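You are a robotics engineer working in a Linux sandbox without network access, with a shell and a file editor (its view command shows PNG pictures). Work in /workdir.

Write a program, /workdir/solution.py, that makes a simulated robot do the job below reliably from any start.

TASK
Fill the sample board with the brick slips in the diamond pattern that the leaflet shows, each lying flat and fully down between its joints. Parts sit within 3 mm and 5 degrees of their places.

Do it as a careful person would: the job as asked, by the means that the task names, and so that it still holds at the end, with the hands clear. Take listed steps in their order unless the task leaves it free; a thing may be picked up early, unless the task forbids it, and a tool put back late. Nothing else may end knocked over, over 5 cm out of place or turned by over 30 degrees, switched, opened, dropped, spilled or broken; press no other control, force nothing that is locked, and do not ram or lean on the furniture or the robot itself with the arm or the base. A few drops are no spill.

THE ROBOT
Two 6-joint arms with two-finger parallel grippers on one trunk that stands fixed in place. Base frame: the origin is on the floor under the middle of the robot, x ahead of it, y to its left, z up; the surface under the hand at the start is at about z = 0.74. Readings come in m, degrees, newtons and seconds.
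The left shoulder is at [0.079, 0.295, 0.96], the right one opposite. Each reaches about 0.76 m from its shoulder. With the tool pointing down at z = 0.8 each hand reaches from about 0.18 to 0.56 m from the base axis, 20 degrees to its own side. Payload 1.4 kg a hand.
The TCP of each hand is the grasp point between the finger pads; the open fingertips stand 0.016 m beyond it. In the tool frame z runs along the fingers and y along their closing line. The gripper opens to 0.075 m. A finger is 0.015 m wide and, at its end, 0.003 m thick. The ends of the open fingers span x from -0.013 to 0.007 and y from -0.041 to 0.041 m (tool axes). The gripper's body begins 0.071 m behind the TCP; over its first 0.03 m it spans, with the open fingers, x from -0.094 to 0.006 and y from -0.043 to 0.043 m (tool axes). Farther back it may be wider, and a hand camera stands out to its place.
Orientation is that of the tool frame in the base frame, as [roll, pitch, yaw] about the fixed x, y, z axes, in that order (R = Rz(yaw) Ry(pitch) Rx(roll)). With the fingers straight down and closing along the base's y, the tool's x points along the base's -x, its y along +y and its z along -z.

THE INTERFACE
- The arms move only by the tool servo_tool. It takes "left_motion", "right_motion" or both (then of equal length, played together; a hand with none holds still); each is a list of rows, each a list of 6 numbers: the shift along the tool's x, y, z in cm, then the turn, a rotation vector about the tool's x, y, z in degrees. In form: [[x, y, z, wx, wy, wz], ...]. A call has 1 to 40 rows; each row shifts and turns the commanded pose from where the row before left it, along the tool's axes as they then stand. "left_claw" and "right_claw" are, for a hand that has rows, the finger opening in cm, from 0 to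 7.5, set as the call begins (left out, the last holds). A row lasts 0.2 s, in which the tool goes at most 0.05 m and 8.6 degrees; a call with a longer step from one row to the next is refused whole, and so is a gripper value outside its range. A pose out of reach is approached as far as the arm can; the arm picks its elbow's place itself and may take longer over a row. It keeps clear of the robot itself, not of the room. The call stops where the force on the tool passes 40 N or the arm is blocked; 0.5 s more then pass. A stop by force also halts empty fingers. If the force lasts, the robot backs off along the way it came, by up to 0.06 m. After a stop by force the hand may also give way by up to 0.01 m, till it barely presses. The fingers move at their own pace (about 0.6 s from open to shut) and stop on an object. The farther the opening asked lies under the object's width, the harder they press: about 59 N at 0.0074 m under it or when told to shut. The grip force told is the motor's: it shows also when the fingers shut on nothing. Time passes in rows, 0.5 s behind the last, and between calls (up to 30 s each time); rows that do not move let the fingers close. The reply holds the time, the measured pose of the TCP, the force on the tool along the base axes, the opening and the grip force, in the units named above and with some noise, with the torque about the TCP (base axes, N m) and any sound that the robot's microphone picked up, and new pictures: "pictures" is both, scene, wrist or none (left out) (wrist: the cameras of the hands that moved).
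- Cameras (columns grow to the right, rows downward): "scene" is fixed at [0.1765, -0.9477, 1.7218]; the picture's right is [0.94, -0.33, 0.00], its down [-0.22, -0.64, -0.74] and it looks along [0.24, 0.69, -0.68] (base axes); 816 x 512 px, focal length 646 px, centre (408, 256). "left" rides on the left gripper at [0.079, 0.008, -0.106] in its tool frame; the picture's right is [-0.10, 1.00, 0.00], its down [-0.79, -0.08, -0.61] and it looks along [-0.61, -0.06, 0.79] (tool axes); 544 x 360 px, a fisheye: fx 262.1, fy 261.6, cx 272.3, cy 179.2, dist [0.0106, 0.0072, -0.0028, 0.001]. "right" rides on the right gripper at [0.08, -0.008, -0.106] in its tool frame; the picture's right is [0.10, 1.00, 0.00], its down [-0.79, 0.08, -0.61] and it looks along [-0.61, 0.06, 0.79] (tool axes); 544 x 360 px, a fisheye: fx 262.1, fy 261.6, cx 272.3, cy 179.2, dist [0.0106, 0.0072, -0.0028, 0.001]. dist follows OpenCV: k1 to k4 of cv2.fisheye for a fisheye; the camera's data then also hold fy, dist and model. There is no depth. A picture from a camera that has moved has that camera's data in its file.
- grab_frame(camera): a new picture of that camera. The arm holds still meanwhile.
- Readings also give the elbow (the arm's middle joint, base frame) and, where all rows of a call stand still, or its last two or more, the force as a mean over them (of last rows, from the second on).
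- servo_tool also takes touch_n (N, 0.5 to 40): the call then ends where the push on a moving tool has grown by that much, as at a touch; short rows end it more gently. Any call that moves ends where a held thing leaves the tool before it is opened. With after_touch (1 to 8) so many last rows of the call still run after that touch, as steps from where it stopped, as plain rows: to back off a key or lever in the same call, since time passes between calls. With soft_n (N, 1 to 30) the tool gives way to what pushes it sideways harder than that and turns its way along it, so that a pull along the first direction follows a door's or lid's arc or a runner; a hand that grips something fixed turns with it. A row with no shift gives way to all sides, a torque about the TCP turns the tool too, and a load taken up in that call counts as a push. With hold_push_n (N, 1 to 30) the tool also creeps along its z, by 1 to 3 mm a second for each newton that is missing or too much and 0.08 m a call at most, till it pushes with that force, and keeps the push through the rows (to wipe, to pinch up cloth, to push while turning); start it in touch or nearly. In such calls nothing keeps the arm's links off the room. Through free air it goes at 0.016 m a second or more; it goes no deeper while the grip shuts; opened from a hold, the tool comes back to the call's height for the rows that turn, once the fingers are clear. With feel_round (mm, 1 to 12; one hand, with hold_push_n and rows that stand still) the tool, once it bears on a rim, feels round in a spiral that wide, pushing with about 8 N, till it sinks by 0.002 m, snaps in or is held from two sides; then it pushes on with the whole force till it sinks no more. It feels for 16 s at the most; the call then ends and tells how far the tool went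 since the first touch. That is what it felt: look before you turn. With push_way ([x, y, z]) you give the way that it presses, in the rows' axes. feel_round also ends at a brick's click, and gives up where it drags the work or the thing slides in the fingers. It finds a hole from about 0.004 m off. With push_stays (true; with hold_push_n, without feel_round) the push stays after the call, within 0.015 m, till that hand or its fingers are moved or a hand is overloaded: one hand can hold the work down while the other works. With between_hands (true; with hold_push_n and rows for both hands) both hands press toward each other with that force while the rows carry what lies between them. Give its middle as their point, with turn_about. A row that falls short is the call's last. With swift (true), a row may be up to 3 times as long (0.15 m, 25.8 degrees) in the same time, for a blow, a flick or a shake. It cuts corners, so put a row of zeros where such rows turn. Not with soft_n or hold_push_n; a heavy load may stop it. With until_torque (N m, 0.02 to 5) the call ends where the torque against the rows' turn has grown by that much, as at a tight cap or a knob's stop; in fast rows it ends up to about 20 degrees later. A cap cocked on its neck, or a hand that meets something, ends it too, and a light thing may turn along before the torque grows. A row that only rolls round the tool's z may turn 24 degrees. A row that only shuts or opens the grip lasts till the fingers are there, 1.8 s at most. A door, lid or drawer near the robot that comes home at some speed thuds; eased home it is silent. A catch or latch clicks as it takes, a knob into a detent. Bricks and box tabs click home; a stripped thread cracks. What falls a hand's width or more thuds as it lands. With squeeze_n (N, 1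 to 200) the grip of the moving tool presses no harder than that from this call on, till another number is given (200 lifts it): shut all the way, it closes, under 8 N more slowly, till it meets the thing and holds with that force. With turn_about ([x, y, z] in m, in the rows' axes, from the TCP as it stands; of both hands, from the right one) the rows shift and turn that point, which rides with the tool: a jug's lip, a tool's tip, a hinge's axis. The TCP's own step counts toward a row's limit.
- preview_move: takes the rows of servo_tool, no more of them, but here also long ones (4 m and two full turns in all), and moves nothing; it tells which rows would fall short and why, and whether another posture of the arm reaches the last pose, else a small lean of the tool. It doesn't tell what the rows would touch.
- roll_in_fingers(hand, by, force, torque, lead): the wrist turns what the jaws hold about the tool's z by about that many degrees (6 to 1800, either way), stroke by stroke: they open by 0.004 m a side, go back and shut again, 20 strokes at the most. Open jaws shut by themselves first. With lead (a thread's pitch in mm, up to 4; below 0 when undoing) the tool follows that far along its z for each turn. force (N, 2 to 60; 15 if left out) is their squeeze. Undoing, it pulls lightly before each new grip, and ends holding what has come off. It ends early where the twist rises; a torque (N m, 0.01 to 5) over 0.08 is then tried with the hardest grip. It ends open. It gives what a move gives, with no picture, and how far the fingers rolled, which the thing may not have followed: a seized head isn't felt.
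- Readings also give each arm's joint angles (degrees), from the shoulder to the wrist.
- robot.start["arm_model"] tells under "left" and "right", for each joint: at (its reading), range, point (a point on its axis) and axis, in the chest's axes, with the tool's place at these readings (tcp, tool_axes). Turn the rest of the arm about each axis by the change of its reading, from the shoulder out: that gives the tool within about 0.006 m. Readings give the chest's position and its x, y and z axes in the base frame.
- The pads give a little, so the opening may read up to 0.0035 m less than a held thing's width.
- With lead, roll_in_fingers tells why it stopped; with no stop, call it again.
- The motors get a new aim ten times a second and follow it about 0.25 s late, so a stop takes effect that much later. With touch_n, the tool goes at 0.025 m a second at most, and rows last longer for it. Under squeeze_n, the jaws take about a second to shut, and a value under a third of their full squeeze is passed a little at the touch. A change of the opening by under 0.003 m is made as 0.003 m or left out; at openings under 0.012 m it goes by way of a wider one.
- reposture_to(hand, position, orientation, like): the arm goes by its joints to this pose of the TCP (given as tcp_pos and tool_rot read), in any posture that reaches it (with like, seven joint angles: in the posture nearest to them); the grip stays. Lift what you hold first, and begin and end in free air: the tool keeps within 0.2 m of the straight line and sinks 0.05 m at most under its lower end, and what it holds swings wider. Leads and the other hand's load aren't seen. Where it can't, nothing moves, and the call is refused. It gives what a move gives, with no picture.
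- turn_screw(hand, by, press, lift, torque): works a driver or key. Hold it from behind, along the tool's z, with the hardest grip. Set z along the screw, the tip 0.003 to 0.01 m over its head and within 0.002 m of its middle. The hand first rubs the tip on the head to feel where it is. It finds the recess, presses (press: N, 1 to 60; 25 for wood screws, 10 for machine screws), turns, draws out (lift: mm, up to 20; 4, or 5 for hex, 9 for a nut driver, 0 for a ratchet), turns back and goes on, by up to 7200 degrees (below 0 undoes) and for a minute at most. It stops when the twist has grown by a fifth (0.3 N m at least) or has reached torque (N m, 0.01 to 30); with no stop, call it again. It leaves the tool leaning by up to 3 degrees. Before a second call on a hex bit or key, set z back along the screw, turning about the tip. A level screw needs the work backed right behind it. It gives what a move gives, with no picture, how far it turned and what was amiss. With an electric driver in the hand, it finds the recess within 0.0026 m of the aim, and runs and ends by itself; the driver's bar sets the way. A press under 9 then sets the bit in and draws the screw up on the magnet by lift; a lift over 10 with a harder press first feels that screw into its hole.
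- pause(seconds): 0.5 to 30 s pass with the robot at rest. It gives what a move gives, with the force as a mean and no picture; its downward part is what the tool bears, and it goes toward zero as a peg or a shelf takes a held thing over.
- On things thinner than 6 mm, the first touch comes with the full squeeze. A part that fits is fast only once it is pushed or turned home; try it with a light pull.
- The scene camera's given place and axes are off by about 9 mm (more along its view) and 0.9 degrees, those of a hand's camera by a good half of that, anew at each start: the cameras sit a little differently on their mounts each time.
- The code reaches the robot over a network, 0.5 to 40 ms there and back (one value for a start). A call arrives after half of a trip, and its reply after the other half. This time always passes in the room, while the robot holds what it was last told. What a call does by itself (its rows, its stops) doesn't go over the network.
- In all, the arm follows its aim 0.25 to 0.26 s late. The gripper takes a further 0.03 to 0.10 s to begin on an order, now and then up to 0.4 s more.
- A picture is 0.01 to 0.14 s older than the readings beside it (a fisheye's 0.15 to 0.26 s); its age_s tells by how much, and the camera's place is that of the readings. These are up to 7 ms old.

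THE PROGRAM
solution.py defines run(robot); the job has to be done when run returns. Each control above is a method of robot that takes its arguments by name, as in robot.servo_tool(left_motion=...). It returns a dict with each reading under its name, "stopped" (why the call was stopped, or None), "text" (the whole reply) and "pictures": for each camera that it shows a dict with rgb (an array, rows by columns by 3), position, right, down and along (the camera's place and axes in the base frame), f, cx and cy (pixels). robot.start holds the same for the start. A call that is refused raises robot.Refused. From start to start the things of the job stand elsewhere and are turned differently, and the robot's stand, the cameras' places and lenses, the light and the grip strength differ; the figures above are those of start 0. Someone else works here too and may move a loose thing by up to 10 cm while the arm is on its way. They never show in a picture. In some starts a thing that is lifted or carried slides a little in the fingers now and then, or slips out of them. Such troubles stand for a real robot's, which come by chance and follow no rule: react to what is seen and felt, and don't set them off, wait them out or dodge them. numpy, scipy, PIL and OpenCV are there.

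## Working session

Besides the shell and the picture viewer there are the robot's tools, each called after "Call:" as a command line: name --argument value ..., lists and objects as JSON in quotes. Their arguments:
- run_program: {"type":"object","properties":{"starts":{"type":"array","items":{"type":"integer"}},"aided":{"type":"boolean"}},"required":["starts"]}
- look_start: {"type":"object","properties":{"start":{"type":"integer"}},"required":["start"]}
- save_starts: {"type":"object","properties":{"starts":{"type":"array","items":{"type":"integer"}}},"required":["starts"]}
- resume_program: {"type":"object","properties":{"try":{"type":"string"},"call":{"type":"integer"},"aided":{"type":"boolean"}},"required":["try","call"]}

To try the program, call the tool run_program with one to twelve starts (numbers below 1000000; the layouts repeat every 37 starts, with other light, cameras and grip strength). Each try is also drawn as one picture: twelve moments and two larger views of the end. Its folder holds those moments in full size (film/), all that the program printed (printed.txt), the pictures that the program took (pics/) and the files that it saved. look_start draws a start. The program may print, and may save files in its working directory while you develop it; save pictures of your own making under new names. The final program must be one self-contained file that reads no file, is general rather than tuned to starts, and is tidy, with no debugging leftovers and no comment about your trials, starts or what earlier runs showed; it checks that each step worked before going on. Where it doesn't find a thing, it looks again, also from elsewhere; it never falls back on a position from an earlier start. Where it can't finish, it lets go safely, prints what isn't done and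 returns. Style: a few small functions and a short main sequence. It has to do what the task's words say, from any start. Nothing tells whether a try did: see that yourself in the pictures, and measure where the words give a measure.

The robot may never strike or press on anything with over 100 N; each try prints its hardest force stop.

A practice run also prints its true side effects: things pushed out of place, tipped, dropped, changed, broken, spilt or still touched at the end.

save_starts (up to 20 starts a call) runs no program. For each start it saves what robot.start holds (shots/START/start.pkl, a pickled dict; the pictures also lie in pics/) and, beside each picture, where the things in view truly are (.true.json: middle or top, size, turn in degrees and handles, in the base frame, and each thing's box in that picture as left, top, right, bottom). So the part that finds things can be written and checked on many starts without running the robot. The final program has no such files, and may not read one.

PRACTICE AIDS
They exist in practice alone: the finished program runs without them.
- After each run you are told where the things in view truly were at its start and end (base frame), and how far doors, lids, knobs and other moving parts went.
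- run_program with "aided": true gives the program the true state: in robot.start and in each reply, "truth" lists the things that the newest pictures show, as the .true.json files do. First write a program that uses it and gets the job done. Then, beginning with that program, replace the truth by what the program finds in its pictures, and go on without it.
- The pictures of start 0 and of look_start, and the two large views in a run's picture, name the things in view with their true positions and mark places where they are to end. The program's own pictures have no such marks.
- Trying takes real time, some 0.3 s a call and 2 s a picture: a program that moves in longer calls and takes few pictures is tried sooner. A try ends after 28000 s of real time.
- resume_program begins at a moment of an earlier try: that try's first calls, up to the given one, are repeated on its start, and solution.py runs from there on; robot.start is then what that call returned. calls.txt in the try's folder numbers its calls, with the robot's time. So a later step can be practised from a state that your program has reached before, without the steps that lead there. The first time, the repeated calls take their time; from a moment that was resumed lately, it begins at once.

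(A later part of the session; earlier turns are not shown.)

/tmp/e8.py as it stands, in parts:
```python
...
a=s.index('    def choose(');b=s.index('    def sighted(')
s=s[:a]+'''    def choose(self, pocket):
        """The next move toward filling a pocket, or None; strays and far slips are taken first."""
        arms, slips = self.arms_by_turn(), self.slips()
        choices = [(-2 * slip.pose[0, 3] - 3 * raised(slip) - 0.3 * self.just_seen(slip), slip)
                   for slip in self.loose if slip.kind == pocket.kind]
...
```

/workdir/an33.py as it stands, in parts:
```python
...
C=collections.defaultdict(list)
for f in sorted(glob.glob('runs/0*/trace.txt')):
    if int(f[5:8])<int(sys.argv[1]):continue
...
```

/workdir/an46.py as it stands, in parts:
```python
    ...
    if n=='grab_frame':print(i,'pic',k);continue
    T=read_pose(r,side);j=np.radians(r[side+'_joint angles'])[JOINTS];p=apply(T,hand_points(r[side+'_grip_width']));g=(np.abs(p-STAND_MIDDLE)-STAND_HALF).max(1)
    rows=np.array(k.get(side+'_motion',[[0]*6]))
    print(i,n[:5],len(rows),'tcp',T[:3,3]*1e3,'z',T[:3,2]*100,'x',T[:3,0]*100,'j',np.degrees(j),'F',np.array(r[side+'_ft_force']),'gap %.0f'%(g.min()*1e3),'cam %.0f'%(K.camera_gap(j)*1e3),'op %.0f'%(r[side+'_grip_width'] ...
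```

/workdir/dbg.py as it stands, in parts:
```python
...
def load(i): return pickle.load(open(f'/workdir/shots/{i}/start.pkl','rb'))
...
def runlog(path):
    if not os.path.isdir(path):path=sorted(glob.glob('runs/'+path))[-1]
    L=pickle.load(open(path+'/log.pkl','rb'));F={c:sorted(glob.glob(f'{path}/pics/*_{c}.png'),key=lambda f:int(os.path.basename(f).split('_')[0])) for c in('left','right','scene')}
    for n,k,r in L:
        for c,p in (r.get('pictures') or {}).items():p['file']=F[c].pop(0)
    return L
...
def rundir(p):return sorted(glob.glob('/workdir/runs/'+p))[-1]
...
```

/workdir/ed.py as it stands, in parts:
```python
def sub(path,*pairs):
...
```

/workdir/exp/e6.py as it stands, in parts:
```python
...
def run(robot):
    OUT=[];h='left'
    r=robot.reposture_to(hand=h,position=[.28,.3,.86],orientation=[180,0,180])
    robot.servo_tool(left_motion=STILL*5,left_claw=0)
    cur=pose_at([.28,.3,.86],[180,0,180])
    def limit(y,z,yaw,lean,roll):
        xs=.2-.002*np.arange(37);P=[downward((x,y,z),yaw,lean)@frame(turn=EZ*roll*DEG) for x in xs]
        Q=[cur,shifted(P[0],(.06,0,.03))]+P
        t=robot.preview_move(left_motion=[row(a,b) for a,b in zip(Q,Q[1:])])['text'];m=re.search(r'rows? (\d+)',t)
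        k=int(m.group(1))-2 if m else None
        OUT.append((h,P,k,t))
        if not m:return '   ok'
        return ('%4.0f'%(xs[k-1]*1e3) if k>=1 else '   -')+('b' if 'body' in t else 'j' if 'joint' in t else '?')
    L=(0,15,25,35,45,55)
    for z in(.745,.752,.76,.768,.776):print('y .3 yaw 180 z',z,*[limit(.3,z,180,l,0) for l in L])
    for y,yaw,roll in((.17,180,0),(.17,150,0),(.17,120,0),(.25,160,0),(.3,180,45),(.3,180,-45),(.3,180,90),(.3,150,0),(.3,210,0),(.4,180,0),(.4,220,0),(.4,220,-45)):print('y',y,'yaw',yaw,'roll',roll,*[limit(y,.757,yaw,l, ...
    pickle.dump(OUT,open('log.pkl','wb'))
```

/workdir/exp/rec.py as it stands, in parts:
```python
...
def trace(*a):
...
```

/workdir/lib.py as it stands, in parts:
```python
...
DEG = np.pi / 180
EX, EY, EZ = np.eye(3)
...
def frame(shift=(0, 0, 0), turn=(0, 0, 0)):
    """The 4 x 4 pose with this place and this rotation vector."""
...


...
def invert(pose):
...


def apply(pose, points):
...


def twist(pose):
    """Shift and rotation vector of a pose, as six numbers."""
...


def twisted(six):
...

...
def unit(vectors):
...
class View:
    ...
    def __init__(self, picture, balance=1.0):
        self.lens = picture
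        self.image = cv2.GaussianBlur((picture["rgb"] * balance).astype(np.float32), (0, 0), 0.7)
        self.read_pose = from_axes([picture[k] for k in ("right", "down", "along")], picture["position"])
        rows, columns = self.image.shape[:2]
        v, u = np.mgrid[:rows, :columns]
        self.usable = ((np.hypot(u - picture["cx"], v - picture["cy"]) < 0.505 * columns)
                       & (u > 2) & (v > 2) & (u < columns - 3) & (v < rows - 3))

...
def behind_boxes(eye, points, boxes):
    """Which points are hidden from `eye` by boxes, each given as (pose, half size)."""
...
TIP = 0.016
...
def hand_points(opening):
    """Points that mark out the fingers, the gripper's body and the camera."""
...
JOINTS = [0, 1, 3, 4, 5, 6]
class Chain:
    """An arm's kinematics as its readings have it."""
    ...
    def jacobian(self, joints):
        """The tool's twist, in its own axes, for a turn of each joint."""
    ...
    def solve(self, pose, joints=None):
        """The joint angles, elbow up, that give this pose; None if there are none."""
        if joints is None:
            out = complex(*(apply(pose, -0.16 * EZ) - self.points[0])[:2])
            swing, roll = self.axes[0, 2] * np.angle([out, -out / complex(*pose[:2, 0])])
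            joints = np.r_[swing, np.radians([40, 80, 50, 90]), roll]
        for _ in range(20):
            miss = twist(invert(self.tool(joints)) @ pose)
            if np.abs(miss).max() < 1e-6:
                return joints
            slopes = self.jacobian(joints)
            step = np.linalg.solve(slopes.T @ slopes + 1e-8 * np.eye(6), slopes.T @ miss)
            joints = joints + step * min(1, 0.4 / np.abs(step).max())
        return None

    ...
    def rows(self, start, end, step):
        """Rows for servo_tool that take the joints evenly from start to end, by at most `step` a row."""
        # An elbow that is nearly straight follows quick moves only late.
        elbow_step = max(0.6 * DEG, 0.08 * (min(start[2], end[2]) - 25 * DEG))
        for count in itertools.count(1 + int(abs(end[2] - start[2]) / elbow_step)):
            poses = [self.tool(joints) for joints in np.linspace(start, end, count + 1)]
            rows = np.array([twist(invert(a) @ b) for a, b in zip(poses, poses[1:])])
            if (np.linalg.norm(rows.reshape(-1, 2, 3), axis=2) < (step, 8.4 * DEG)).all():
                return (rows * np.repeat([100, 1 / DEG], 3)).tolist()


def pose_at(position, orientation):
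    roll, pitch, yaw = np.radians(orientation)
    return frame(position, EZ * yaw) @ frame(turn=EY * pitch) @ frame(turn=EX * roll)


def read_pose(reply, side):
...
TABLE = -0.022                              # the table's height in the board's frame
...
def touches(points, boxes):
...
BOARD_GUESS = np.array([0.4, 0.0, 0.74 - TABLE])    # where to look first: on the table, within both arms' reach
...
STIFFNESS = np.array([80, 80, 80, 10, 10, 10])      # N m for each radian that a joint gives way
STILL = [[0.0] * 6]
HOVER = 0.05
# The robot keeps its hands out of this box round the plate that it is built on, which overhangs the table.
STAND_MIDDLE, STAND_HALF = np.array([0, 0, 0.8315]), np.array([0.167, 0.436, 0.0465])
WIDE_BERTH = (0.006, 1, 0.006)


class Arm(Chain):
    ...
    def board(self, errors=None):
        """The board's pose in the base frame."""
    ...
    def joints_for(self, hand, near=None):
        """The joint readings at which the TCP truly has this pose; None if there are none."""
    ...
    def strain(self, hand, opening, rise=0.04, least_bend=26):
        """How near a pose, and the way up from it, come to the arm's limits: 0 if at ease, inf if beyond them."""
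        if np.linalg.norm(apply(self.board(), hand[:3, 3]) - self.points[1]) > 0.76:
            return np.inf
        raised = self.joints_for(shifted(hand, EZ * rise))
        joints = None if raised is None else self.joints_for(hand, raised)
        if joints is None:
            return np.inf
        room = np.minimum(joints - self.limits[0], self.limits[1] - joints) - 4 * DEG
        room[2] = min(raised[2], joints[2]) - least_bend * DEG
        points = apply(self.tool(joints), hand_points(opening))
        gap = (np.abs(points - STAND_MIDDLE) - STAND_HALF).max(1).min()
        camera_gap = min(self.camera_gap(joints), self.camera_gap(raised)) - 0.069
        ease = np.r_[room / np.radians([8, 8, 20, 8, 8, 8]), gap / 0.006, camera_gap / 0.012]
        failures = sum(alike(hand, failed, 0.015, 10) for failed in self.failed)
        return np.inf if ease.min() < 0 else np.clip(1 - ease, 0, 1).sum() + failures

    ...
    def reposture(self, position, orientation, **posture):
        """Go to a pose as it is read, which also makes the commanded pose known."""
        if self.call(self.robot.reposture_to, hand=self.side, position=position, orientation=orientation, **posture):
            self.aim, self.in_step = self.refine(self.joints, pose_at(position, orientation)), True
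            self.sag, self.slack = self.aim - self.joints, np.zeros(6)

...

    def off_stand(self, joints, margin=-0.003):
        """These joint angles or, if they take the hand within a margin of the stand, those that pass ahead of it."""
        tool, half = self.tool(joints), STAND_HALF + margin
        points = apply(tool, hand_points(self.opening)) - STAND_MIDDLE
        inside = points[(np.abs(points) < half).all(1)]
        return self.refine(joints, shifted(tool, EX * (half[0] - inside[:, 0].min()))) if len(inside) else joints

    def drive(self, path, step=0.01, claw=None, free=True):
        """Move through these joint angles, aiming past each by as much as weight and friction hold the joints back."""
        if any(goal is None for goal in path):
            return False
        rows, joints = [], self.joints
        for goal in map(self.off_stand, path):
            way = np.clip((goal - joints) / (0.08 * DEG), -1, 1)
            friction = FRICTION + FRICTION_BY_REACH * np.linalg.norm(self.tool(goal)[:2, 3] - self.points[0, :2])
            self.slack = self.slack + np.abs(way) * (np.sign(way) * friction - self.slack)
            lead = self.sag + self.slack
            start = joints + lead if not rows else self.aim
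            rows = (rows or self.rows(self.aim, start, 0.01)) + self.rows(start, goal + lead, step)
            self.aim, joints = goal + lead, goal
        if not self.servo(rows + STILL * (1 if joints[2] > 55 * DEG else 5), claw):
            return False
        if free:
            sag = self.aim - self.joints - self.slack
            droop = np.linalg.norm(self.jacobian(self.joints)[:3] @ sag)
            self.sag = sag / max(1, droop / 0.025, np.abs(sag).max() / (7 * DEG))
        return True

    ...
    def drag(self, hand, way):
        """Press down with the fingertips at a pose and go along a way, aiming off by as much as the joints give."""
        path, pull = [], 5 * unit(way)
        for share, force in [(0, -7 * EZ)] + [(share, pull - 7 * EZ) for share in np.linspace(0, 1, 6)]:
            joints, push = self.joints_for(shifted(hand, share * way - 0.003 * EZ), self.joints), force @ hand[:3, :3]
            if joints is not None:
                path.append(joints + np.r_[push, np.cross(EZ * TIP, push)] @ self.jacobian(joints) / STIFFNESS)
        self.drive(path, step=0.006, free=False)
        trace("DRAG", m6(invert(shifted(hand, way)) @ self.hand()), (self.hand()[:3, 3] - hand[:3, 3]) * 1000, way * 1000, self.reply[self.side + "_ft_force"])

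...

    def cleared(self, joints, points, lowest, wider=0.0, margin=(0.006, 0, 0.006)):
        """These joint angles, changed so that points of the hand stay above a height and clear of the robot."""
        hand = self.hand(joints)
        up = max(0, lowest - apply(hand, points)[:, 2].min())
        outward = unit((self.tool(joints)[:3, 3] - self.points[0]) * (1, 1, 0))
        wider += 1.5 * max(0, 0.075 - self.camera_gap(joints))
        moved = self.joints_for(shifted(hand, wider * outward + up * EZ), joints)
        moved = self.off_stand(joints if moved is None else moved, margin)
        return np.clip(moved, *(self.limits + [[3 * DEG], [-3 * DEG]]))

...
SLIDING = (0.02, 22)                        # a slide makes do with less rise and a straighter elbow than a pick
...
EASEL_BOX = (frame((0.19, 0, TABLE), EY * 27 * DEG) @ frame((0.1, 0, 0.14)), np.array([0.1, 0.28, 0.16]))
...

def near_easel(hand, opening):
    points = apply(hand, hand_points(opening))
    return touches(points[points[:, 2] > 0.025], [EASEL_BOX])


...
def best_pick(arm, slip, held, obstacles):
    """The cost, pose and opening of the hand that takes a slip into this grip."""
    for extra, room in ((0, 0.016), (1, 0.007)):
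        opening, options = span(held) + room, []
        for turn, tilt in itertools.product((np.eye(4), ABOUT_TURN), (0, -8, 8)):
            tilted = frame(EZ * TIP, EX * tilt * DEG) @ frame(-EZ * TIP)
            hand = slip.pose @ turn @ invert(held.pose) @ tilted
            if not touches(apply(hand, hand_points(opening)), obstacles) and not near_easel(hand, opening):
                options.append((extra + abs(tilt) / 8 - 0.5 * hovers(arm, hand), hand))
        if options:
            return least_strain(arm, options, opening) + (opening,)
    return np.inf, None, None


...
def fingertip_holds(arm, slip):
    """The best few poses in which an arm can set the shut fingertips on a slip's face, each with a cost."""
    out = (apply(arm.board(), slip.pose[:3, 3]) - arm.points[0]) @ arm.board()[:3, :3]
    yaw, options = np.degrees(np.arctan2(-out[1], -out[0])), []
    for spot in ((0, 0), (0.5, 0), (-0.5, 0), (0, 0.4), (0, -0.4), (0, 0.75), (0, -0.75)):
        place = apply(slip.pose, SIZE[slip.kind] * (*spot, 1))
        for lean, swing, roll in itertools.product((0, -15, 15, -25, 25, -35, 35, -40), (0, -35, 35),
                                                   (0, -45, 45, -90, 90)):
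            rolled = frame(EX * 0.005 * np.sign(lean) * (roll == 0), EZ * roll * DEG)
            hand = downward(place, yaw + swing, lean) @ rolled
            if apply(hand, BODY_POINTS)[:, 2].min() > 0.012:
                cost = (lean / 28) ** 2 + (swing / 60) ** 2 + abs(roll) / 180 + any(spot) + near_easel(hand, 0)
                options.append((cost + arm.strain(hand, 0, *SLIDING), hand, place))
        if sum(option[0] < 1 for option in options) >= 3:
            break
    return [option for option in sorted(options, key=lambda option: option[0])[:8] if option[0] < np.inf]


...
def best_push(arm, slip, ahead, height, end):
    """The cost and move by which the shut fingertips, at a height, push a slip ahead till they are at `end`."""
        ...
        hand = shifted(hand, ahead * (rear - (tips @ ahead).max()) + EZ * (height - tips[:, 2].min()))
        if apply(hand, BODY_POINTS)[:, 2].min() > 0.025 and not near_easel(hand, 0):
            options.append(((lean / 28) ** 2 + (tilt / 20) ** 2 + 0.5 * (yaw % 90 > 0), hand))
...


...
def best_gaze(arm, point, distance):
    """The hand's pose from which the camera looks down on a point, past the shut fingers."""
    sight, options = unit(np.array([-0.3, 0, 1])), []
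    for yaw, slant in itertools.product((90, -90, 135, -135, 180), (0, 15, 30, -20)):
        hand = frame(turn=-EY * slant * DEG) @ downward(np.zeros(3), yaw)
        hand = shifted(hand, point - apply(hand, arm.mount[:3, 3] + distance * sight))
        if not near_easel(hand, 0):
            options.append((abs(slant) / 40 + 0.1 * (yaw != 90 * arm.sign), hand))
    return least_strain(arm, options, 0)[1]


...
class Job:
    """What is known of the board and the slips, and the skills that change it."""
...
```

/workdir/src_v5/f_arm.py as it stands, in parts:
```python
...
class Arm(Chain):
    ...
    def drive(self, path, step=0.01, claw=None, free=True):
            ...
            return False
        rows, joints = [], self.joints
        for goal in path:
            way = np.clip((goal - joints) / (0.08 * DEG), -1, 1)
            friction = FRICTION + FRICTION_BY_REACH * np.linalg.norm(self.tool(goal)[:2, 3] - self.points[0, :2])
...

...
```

View /workdir/v/a.png

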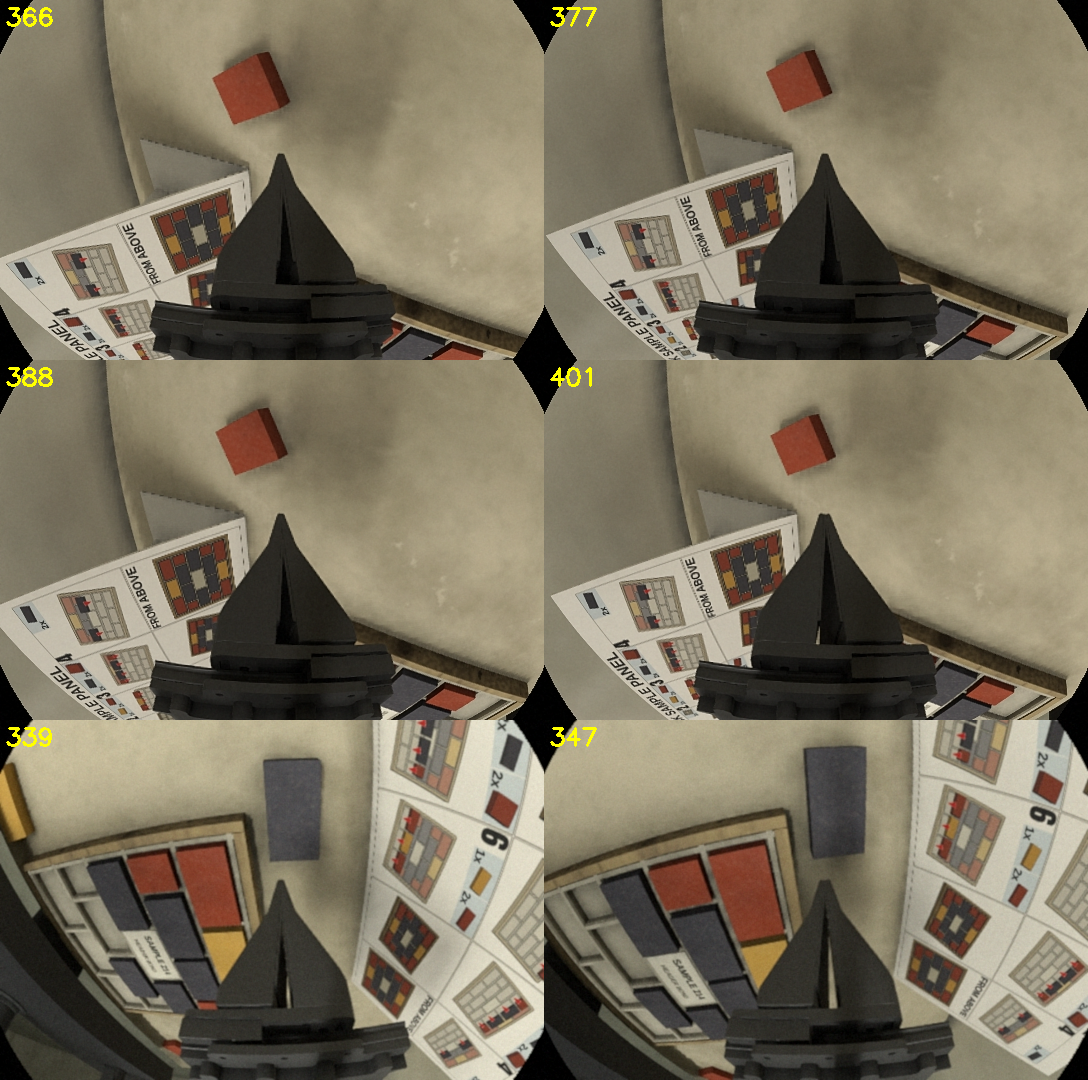

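```bash
cd /workdir && cat > an47.py <<'E'
from dbg import *
import sys,re
np.set_printoptions(precision=0,suppress=True,linewidth=220)
for d in sorted(glob.glob('runs/03[2348]_*')):
    if not os.path.exists(d+'/log.pkl'):continue
    L=pickle.load(open(d+'/log.pkl','rb'));C={};drags={int(l.split()[0]) for l in open(d+'/trace.txt') if ' DRAG ' in l}
    for i,(n,k,r) in enumerate(L,1):
        if 'refused' in r:continue
        if n=='reposture_to':C[k['hand']]=pose_at(k['position'],k['orientation'])
        if n!='servo_tool':continue
        side='left' if 'left_motion' in k else 'right';rows=k[side+'_motion']
        if C.get(side) is None:continue
        for x in rows:C[side]=C[side]@twisted(np.array(x)/np.repeat([100,1/DEG],3))
        T=read_pose(r,side);dv=(C[side][:3,3]-T[:3,3])*1e3;ang=np.degrees(np.linalg.norm(twist(invert(T)@C[side])[3:]))
        if (i in drags or (i+1 in drags and len(rows)==40) or 'blocked' in (r['stopped'] or '')) and (np.linalg.norm(dv)>38 or r['stopped'] or len(rows)==40):
            print(d[5:],i,len(rows),'dev',dv,round(np.linalg.norm(dv)),'ang %.0f'%ang,'j3',round(r[side+'_joint angles'][3]),'F',np.array(r[side+'_ft_force']),'tcp',T[:3,3]*1e3,(r['stopped'] or '')[:60])
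        if r['stopped'] or 'out of reach' in r['text']:C[side]=None
E
python an47.py
```

```text
032_start40 410 28 dev [-34.  22. -31.] 51 ang 9 j3 82 F [ 4. -3.  7.] tcp [557. 356. 775.] 
032_start40 594 26 dev [ 40.  15. -20.] 47 ang 9 j3 111 F [-6. -0.  9.] tcp [267. 451. 776.] 
032_start42 406 25 dev [ 47.  -1. -19.] 51 ang 11 j3 121 F [-4. -0.  8.] tcp [ 270. -306.  779.] 
032_start42 574 25 dev [ 44.   7. -14.] 47 ang 10 j3 124 F [-5.  1.  8.] tcp [275. 357. 773.] 
032_start43 430 36 dev [-56.  21. -35.] 70 ang 13 j3 99 F [ 3. -3.  6.] tcp [551. 268. 771.] 
032_start43 437 30 dev [-61.  12. -33.] 70 ang 13 j3 94 F [ 5. -1.  8.] tcp [519. 274. 770.] 
032_start51 449 36 dev [-63. -16. -43.] 78 ang 14 j3 87 F [3. 2. 7.] tcp [ 568. -228.  767.] 
032_start51 546 36 dev [-48. -32. -41.] 71 ang 12 j3 75 F [2. 4. 5.] tcp [ 598. -166.  770.] 
032_start51 557 40 dev [-32.  -7. -18.] 37 ang 7 j3 77 F [4. 0. 4.] tcp [ 518. -158.  754.] 
032_start51 564 37 dev [-64. -24. -42.] 81 ang 15 j3 101 F [4. 2. 8.] tcp [ 524. -178.  770.] 
033_start118 475 31 dev [ 51.   2. -27.] 57 ang 12 j3 118 F [-6. -0.  9.] tcp [260. 296. 776.] 
033_start118 513 30 dev [ 49. -17. -25.] 57 ang 12 j3 119 F [-4.  3. 10.] tcp [ 246. -379.  777.] 
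033_start118 545 28 dev [ 39.   4. -26.] 47 ang 10 j3 107 F [-6.  1.  8.] tcp [243. 454. 776.] 
033_start74 297 39 dev [-72.  -2. -47.] 86 ang 16 j3 85 F [6. 0. 7.] tcp [584. 320. 767.] 
033_start84 440 40 dev [-73. -21. -69.] 103 ang 18 j3 68 F [-1.  0.  0.] tcp [ 650. -223.  780.] stopped in row 40 (right hand): the arm was blocked (hand on
033_start84 451 40 dev [-66.  -6. -50.] 83 ang 15 j3 81 F [4. 0. 6.] tcp [ 597. -222.  772.] 
033_start84 452 1 dev [-66.  -6. -50.] 83 ang 15 j3 81 F [4. 0. 7.] tcp [ 597. -222.  772.] 
033_start91 318 40 dev [-65.  -8. -56.] 86 ang 15 j3 59 F [6. 0. 7.] tcp [643. 412. 771.] 
033_start91 319 9 dev [-39.   0. -34.] 52 ang 9 j3 77 F [ 0. -1.  6.] tcp [580. 402. 752.] 
033_start93 87 28 dev [ 37.   6. -19.] 42 ang 9 j3 114 F [-5. -1.  8.] tcp [248. 459. 779.] 
033_start93 388 30 dev [ 50.  14. -28.] 59 ang 12 j3 119 F [-6. -2.  9.] tcp [243. 343. 779.] 
034_start118 358 31 dev [ 49.   4. -26.] 55 ang 12 j3 117 F [-5.  0.  8.] tcp [262. 297. 776.] 
034_start118 391 28 dev [ 53.   4. -27.] 59 ang 12 j3 122 F [-6. -2.  9.] tcp [ 243. -331.  777.] 
034_start118 426 29 dev [ 38.   6. -26.] 47 ang 10 j3 106 F [-5.  0.  8.] tcp [245. 455. 776.] 
034_start130 80 28 dev [ 38.   8. -22.] 44 ang 9 j3 115 F [-6. -1.  8.] tcp [246. 460. 779.] 
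034_start130 358 29 dev [ 50.  -7. -29.] 58 ang 12 j3 119 F [-6.  2.  8.] tcp [243. 296. 779.] 
034_start130 413 29 dev [ 48.  10. -16.] 52 ang 11 j3 134 F [-5. -2.  9.] tcp [ 241. -342.  774.] 
034_start75 296 36 dev [-55.  24. -43.] 74 ang 13 j3 101 F [ 4. -3.  6.] tcp [539. 208. 774.] 
034_start76 451 25 dev [ 39.  -4. -15.] 42 ang 9 j3 119 F [-6.  1.  8.] tcp [ 291. -350.  776.] 
038_start21 288 40 dev [-78.   2. -65.] 102 ang 18 j3 70 F [ 0. -0.  0.] tcp [654. 205. 769.] stopped in row 40 (left hand): the arm was blocked (hand on 
038_start21 298 40 dev [-71.   8. -55.] 90 ang 16 j3 55 F [ 6. -1.  6.] tcp [644. 204. 768.] 
038_start21 299 10 dev [-72.   9. -51.] 88 ang 16 j3 74 F [5. 0. 8.] tcp [604. 205. 768.] 
038_start21 310 40 dev [-59.   6. -36.] 69 ang 13 j3 74 F [ 5. -0.  6.] tcp [558. 208. 771.] 
038_start21 311 2 dev [-59.   6. -35.] 69 ang 13 j3 76 F [6. 0. 5.] tcp [554. 209. 771.] 
038_start21 373 40 dev [-66.  18. -71.] 99 ang 18 j3 44 F [-4.  0.  1.] tcp [ 712. -405.  785.] stopped in row 40 (right hand): the arm was blocked (hand on
038_start21 408 40 dev [-58.  15. -66.] 89 ang 15 j3 64 F [ 6. -2.  8.] tcp [ 680. -392.  781.] 
038_start21 409 7 dev [-60.  15. -62.] 88 ang 15 j3 76 F [ 6. -2.  7.] tcp [ 656. -382.  780.] 
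038_start23 304 29 dev [ 52.  -0. -21.] 56 ang 12 j3 124 F [-6.  1. 10.] tcp [ 244. -221.  780.] 
038_start23 336 32 dev [-32.  27. -25.] 49 ang 8 j3 79 F [ 3. -5.  8.] tcp [532. 234. 779.] 
038_start23 459 29 dev [ 42.  14. -18.] 48 ang 10 j3 128 F [-5. -4.  9.] tcp [238. 358. 769.] 
038_start23 493 27 dev [ 43.  -6. -15.] 46 ang 10 j3 121 F [-6. -0.  9.] tcp [ 257. -371.  780.] 
038_start23 527 39 dev [-50. -25. -23.] 60 ang 12 j3 75 F [4. 3. 7.] tcp [ 530. -206.  773.] 
038_start23 534 32 dev [-54.  -5. -17.] 57 ang 12 j3 87 F [ 6. -1.  7.] tcp [ 480. -204.  774.] 
038_start60 295 28 dev [ 53.   6. -22.] 58 ang 12 j3 125 F [-6.  0.  8.] tcp [ 242. -221.  780.] 
038_start60 331 33 dev [-34.  27. -26.] 51 ang 9 j3 79 F [ 3. -5.  6.] tcp [533. 236. 779.] 
038_start60 356 33 dev [-34.   9. -15.] 38 ang 7 j3 80 F [ 4. -1.  6.] tcp [478. 299. 774.] 
038_start60 478 26 dev [ 47. -10. -22.] 53 ang 11 j3 120 F [-6.  0.  9.] tcp [ 256. -370.  780.] 
038_start60 511 39 dev [-49. -22. -27.] 60 ang 11 j3 76 F [3. 3. 7.] tcp [ 522. -208.  773.] 
038_start60 518 34 dev [-64. -11. -28.] 70 ang 13 j3 106 F [ 5. -1.  7.] tcp [ 466. -208.  770.] 
038_start61 295 26 dev [ 49.   5. -20.] 53 ang 11 j3 123 F [-5.  0.  9.] tcp [ 259. -257.  778.] 
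038_start61 326 32 dev [-28.  23. -18.] 40 ang 7 j3 71 F [ 3. -4.  6.] tcp [545. 312. 776.] 
038_start61 407 26 dev [ 54.  -5. -13.] 55 ang 11 j3 126 F [-6. -0.  9.] tcp [264. 265. 776.] 
```

```bash
cd /workdir && grep -n "near_easel" src/*.py | cut -c1-170; grep -n "def drag" -A12 src/f_arm.py; python - <<'E'
from ed import sub
sub('f_arm.py',
'''# The robot keeps its hands out of this box round the plate that it is built on, which overhangs the table.
STAND_MIDDLE, STAND_HALF = np.array([0, 0, 0.8315]), np.array([0.167, 0.436, 0.0465])
WIDE_BERTH = (0.006, 1, 0.006)
''','''# The plate that the robot is built on, which may overhang the table, and the room that the hand leaves round it.
STAND_MIDDLE, STAND_HALF = np.array([0, 0, 0.83]), np.array([0.16, 0.425, 0.04])
LEAST_BERTH, BERTH, WIDE_BERTH = (0.004, 0.012, 0.004), (0.007, 0.02, 0.008), (0.013, 1, 0.014)
''',
'''        points = apply(self.tool(joints), hand_points(opening))
        gap = (np.abs(points - STAND_MIDDLE) - STAND_HALF).max(1).min()
''','''        gap = min((np.abs(apply(self.tool(at), hand_points(opening)) - STAND_MIDDLE) - STAND_HALF - berth).max(1).min()
                  for at, berth in ((joints, BERTH), (raised, LEAST_BERTH)))
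''',
'''    def off_stand(self, joints, margin=-0.003):
        """These joint angles or, if they take the hand within a margin of the stand, those that pass ahead of it."""
        tool, half = self.tool(joints), STAND_HALF + margin
''','''    def off_stand(self, joints, berth=LEAST_BERTH):
        """These joint angles or, if they take the hand too near the stand, those with which it passes ahead of it."""
        tool, half = self.tool(joints), STAND_HALF + berth
''',
'''        for goal in map(self.off_stand, path):
''','''        for goal in path:
''',
'''            start = joints + lead if not rows else self.aim
            rows = (rows or self.rows(self.aim, start, 0.01)) + self.rows(start, goal + lead, step)
            self.aim, joints = goal + lead, goal
''','''            start, end = self.aim if rows else self.off_stand(joints + lead), self.off_stand(goal + lead)
            rows = (rows or self.rows(self.aim, start, 0.01)) + self.rows(start, end, step)
            self.aim, joints = end, goal
''',
'wider=0.0, margin=(0.006, 0, 0.006)):','wider=0.0, berth=BERTH):',
'else moved, margin)','else moved, berth)',
'''                path.append(joints + np.r_[push, np.cross(EZ * TIP, push)] @ self.jacobian(joints) / STIFFNESS)
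''','''                slopes = self.jacobian(joints)
                give = np.r_[push, np.cross(EZ * TIP, push)] @ slopes / STIFFNESS
                path.append(joints + give / max(1, np.linalg.norm(slopes[:3] @ give) / MOST_GIVE))
''',
'''STILL = [[0.0] * 6]
''','''MOST_GIVE = 0.07                            # an arm that trails its command by much more counts as blocked
STILL = [[0.0] * 6]
''')
sub('g_plan.py',
'''def near_easel(hand, opening):
    points = apply(hand, hand_points(opening))
    return touches(points[points[:, 2] > 0.025], [EASEL_BOX])
''','''def into_easel(hand, opening):
    """How deep the hand, above the slips, reaches into the room that the easel may take up."""
    points, (pose, half) = apply(hand, hand_points(opening)), EASEL_BOX
    return (half - np.abs(apply(invert(pose), points[points[:, 2] > 0.025]))).min(1).max(initial=0)
''',
'not near_easel(hand, opening)','not into_easel(hand, opening)',
'''any(spot) + near_easel(hand, 0)
                options.append((cost + arm.strain(hand, 0, *SLIDING), hand, place))''','''any(spot) + 40 * into_easel(hand, 0)
                options.append((cost + 2 * arm.strain(hand, 0, *SLIDING), hand, place))''',
'> 0.025 and not near_easel(hand, 0):','> 0.025 and not into_easel(hand, 0):',
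'''    """The hand's pose from which the camera looks down on a point, past the shut fingers."""
    sight, options = unit(np.array([-0.3, 0, 1])), []
    for yaw, slant in itertools.product((90, -90, 135, -135, 180), (0, 15, 30, -20)):
''','''    """The hand's pose from which the camera looks down on a point, past the shut fingers and the robot's stand."""
    sight, options = unit(np.array([-0.3, 0, 1])), []
    stand = (invert(arm.board()) @ frame(STAND_MIDDLE), STAND_HALF)
    surround = point * (1, 1, 0) + EZ * TABLE / 2 - np.outer((0.02, 0.03, 0.04), EX)
    for yaw, slant in itertools.product((90, -90, 135, -135, 180), (0, 15, 30, -20, -42)):
''',
'''        if not near_easel(hand, 0):
            options.append((abs(slant) / 40 + 0.1 * (yaw != 90 * arm.sign), hand))
''','''        if not into_easel(hand, 0):
            hidden = behind_boxes(apply(hand, arm.mount[:3, 3]), surround, [stand]).sum()
            options.append((abs(slant) / 40 + 0.1 * (yaw != 90 * arm.sign) + hidden, hand))
''')
E
./build.sh; python lint.py <(grep -v '^ *trace(' lib.py) 2>&1 | tail -5
cat > an48.py <<'E'
from dbg import *
np.set_printoptions(precision=0,suppress=True,linewidth=220)
for run,side,i in(('038_start21','left',287),('038_start21','left',297),('038_start21','right',372),('038_start21','right',407),('038_start23','left',335),('038_start23','right',303)):
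    L=pickle.load(open(rundir(run)+'/log.pkl','rb'));K=Chain(L[0][2],side);r=L[i-1][2];j=np.radians(r[side+'_joint angles'])[JOINTS];T=K.tool(j)
    push=np.array([-5*np.sign(T[0,3]-.3),0,-7])@T[:3,:3];J=K.jacobian(j);g=np.r_[push,np.cross(EZ*TIP,push)]@J/STIFFNESS
    print(run,i,round(np.linalg.norm(J[:3]@g)*1e3))
class R:start=load(0)
job=Job(R);a=job.arms[0]
for by in(-.1,.05):
  a.errors=np.r_[np.zeros(12),np.array([.325,by,.762])-BOARD_GUESS,0,0,0]
  for x,y in((.16,.17),(.16,.3),(.16,.4),(.18,.3),(.2,.3),(.225,.3),(.205,.05),(.205,.16),(.16,.5)):
    h=best_gaze(a,np.array([x-.325,y-by,-.012]),.22);print(by,x,y,'tcp',(h[:3,3]+(.325,by,.762))*1e3,'cam',(apply(h,a.mount[:3,3])+(.325,by,.762))*1e3,'z',h[:3,2]*100,'x',h[:3,0]*100,round(a.strain(h,0),2),np.degrees(a.joints_for(h)))
E
python an48.py
```

```text
src/g_plan.py:49:def near_easel(hand, opening):
src/g_plan.py:71:            if not touches(apply(hand, hand_points(opening)), obstacles) and not near_easel(hand, opening):
src/g_plan.py:121:                cost = (lean / 28) ** 2 + (swing / 60) ** 2 + abs(roll) / 180 + any(spot) + near_easel(hand, 0)
src/g_plan.py:148:        if apply(hand, BODY_POINTS)[:, 2].min() > 0.025 and not near_easel(hand, 0):
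src/g_plan.py:227:        if not near_easel(hand, 0):
194:    def drag(self, hand, way):
195-        """Press down with the fingertips at a pose and go along a way, aiming off by as much as the joints give."""
196-        path, pull = [], 5 * unit(way)
197-        for share, force in [(0, -7 * EZ)] + [(share, pull - 7 * EZ) for share in np.linspace(0, 1, 6)]:
198-            joints, push = self.joints_for(shifted(hand, share * way - 0.003 * EZ), self.joints), force @ hand[:3, :3]
199-            if joints is not None:
200-                path.append(joints + np.r_[push, np.cross(EZ * TIP, push)] @ self.jacobian(joints) / STIFFNESS)
201-        self.drive(path, step=0.006, free=False)
202-        trace("DRAG", m6(invert(shifted(hand, way)) @ self.hand()), (self.hand()[:3, 3] - hand[:3, 3]) * 1000, way * 1000, self.reply[self.side + "_ft_force"])
203-
204-    def close_in(self, hand, heights, within):
205-        """Step down through these heights over a pose, correcting on the way; tells whether the last was met."""
206-        for i, height in enumerate(heights + heights[-1:] * 3):
1476 lines
038_start21 287 109
038_start21 297 97
038_start21 372 113
038_start21 407 115
038_start23 335 75
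038_start23 303 55
-0.1 0.16 0.17 tcp [225. 154. 833.] cam [301. 233. 907.] z [-67.  -0. -74.] x [  0. 100.  -0.] 0.0 [ 35.  37. 104.  75.  68. -63.]
-0.1 0.16 0.3 tcp [225. 284. 833.] cam [301. 363. 907.] z [-67.  -0. -74.] x [  0. 100.  -0.] 0.0 [ 12.  30. 118.  73.  82. -81.]
-0.1 0.16 0.4 tcp [225. 384. 833.] cam [301. 463. 907.] z [-67.  -0. -74.] x [  0. 100.  -0.] 0.0 [ -8.  29. 119.  73.  95. -96.]
-0.1 0.18 0.3 tcp [209. 284. 851.] cam [252. 363. 948.] z [-34.  -0. -94.] x [  0. 100.  -0.] 0.0 [ 16.   3. 136.  60.  84. -75.]
-0.1 0.2 0.3 tcp [193. 284. 855.] cam [200. 363. 961.] z [   0.   -0. -100.] x [  0. 100.   0.] 0.0 [ 25. -23. 152.  51.  90. -66.]
-0.1 0.225 0.3 tcp [218. 284. 855.] cam [225. 363. 961.] z [   0.   -0. -100.] x [  0. 100.   0.] 0.0 [ 21. -16. 148.  48.  90. -69.]
-0.1 0.205 0.05 tcp [198.  34. 855.] cam [205. 113. 961.] z [   0.   -0. -100.] x [  0. 100.   0.] 0.0 [ 66.  21. 109.  50.  90. -24.]
-0.1 0.205 0.16 tcp [198. 144. 855.] cam [205. 223. 961.] z [   0.   -0. -100.] x [  0. 100.   0.] 0.0 [ 56.   1. 133.  46.  90. -34.]
-0.1 0.16 0.5 tcp [167. 516. 855.] cam [160. 437. 961.] z [  -0.   -0. -100.] x [   0. -100.    0.] 0.0 [-68.   9. 124.  46.  90.  22.]
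0.05 0.16 0.17 tcp [225. 154. 833.] cam [301. 233. 907.] z [-67.  -0. -74.] x [  0. 100.  -0.] 0.0 [ 35.  37. 104.  75.  68. -63.]
0.05 0.16 0.3 tcp [225. 284. 833.] cam [301. 363. 907.] z [-67.  -0. -74.] x [  0. 100.  -0.] 0.0 [ 12.  30. 118.  73.  82. -81.]
0.05 0.16 0.4 tcp [225. 384. 833.] cam [301. 463. 907.] z [-67.  -0. -74.] x [  0. 100.  -0.] 0.0 [ -8.  29. 119.  73.  95. -96.]
0.05 0.18 0.3 tcp [209. 284. 851.] cam [252. 363. 948.] z [-34.  -0. -94.] x [  0. 100.  -0.] 0.0 [ 16.   3. 136.  60.  84. -75.]
0.05 0.2 0.3 tcp [193. 284. 855.] cam [200. 363. 961.] z [   0.   -0. -100.] x [  0. 100.   0.] 0.0 [ 25. -23. 152.  51.  90. -66.]
0.05 0.225 0.3 tcp [218. 284. 855.] cam [225. 363. 961.] z [   0.   -0. -100.] x [  0. 100.   0.] 0.0 [ 21. -16. 148.  48.  90. -69.]
0.05 0.205 0.05 tcp [198.  34. 855.] cam [205. 113. 961.] z [   0.   -0. -100.] x [  0. 100.   0.] 0.0 [ 66.  21. 109.  50.  90. -24.]
0.05 0.205 0.16 tcp [198. 144. 855.] cam [205. 223. 961.] z [   0.   -0. -100.] x [  0. 100.   0.] 0.0 [ 56.   1. 133.  46.  90. -34.]
0.05 0.16 0.5 tcp [167. 516. 855.] cam [160. 437. 961.] z [  -0.   -0. -100.] x [   0. -100.    0.] 0.0 [-68.   9. 124.  46.  90.  22.]
```

```bash
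cd /workdir && ls && cat build.sh mk.sh final.sh && wc -l src/* && grep -n "MOST_GIVE" -r src
```

```text
an1.py
an10.py
an11.py
an12.py
an13.py
an14.py
an15.py
an16.py
an17.py
an18.py
an19.py
an2.py
an20.py
an21.py
an22.py
an23.py
an24.py
an25.py
an26.py
an27.py
an28.py
an29.py
an3.py
an30.py
an31.py
an32.py
an33.py
an34.py
an35.py
an36.py
an37.py
an38.py
an39.py
an4.py
an40.py
an41.py
an42.py
an43.py
an44.py
an45.py
an46.py
an47.py
an48.py
an5.py
an6.py
an7.py
an8.py
an9.py
bf.py
boards.pkl
build.sh
cal.pkl
dbg.py
ed.py
ev.py
ev2.py
ev3.py
ev4.py
ev5.py
ev6.py
exp
final.sh
final_v1.py
finger.pkl
fit0.pkl
home.pkl
home2.pkl
kin.py
lay.py
lib.py
lint.py
mk.sh
mkd.sh
mko.sh
mkr.py
odd.sh
pics
reach.py
runs
shots
show.py
sim.py
sim2.py
solution.py
src
src_old
src_v1
src_v2
src_v3
src_v4
src_v5
start0
t.py
t2.py
tk.py
tr.sh
v
#!/bin/bash
cd /workdir; cat src/[a-y]_*.py > lib.py
#!/bin/bash
cd /workdir; ./build.sh; cat lib.py exp/rec.py > solution.py; python -c "import ast;ast.parse(open('solution.py').read())"
#!/bin/bash
cd /workdir; ./build.sh; grep -v '^ *trace(' lib.py > solution.py; python lint.py solution.py
   77 src/a_geom.py
  151 src/b_view.py
  138 src/c_models.py
   83 src/d_chain.py
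  234 src/e_finding.py
  257 src/f_arm.py
  233 src/g_plan.py
  322 src/h_job.py
 1495 total
src/f_arm.py:13:MOST_GIVE = 0.07                            # an arm that trails its command by much more counts as blocked
src/f_arm.py:203:                path.append(joints + give / max(1, np.linalg.norm(slopes[:3] @ give) / MOST_GIVE))
```

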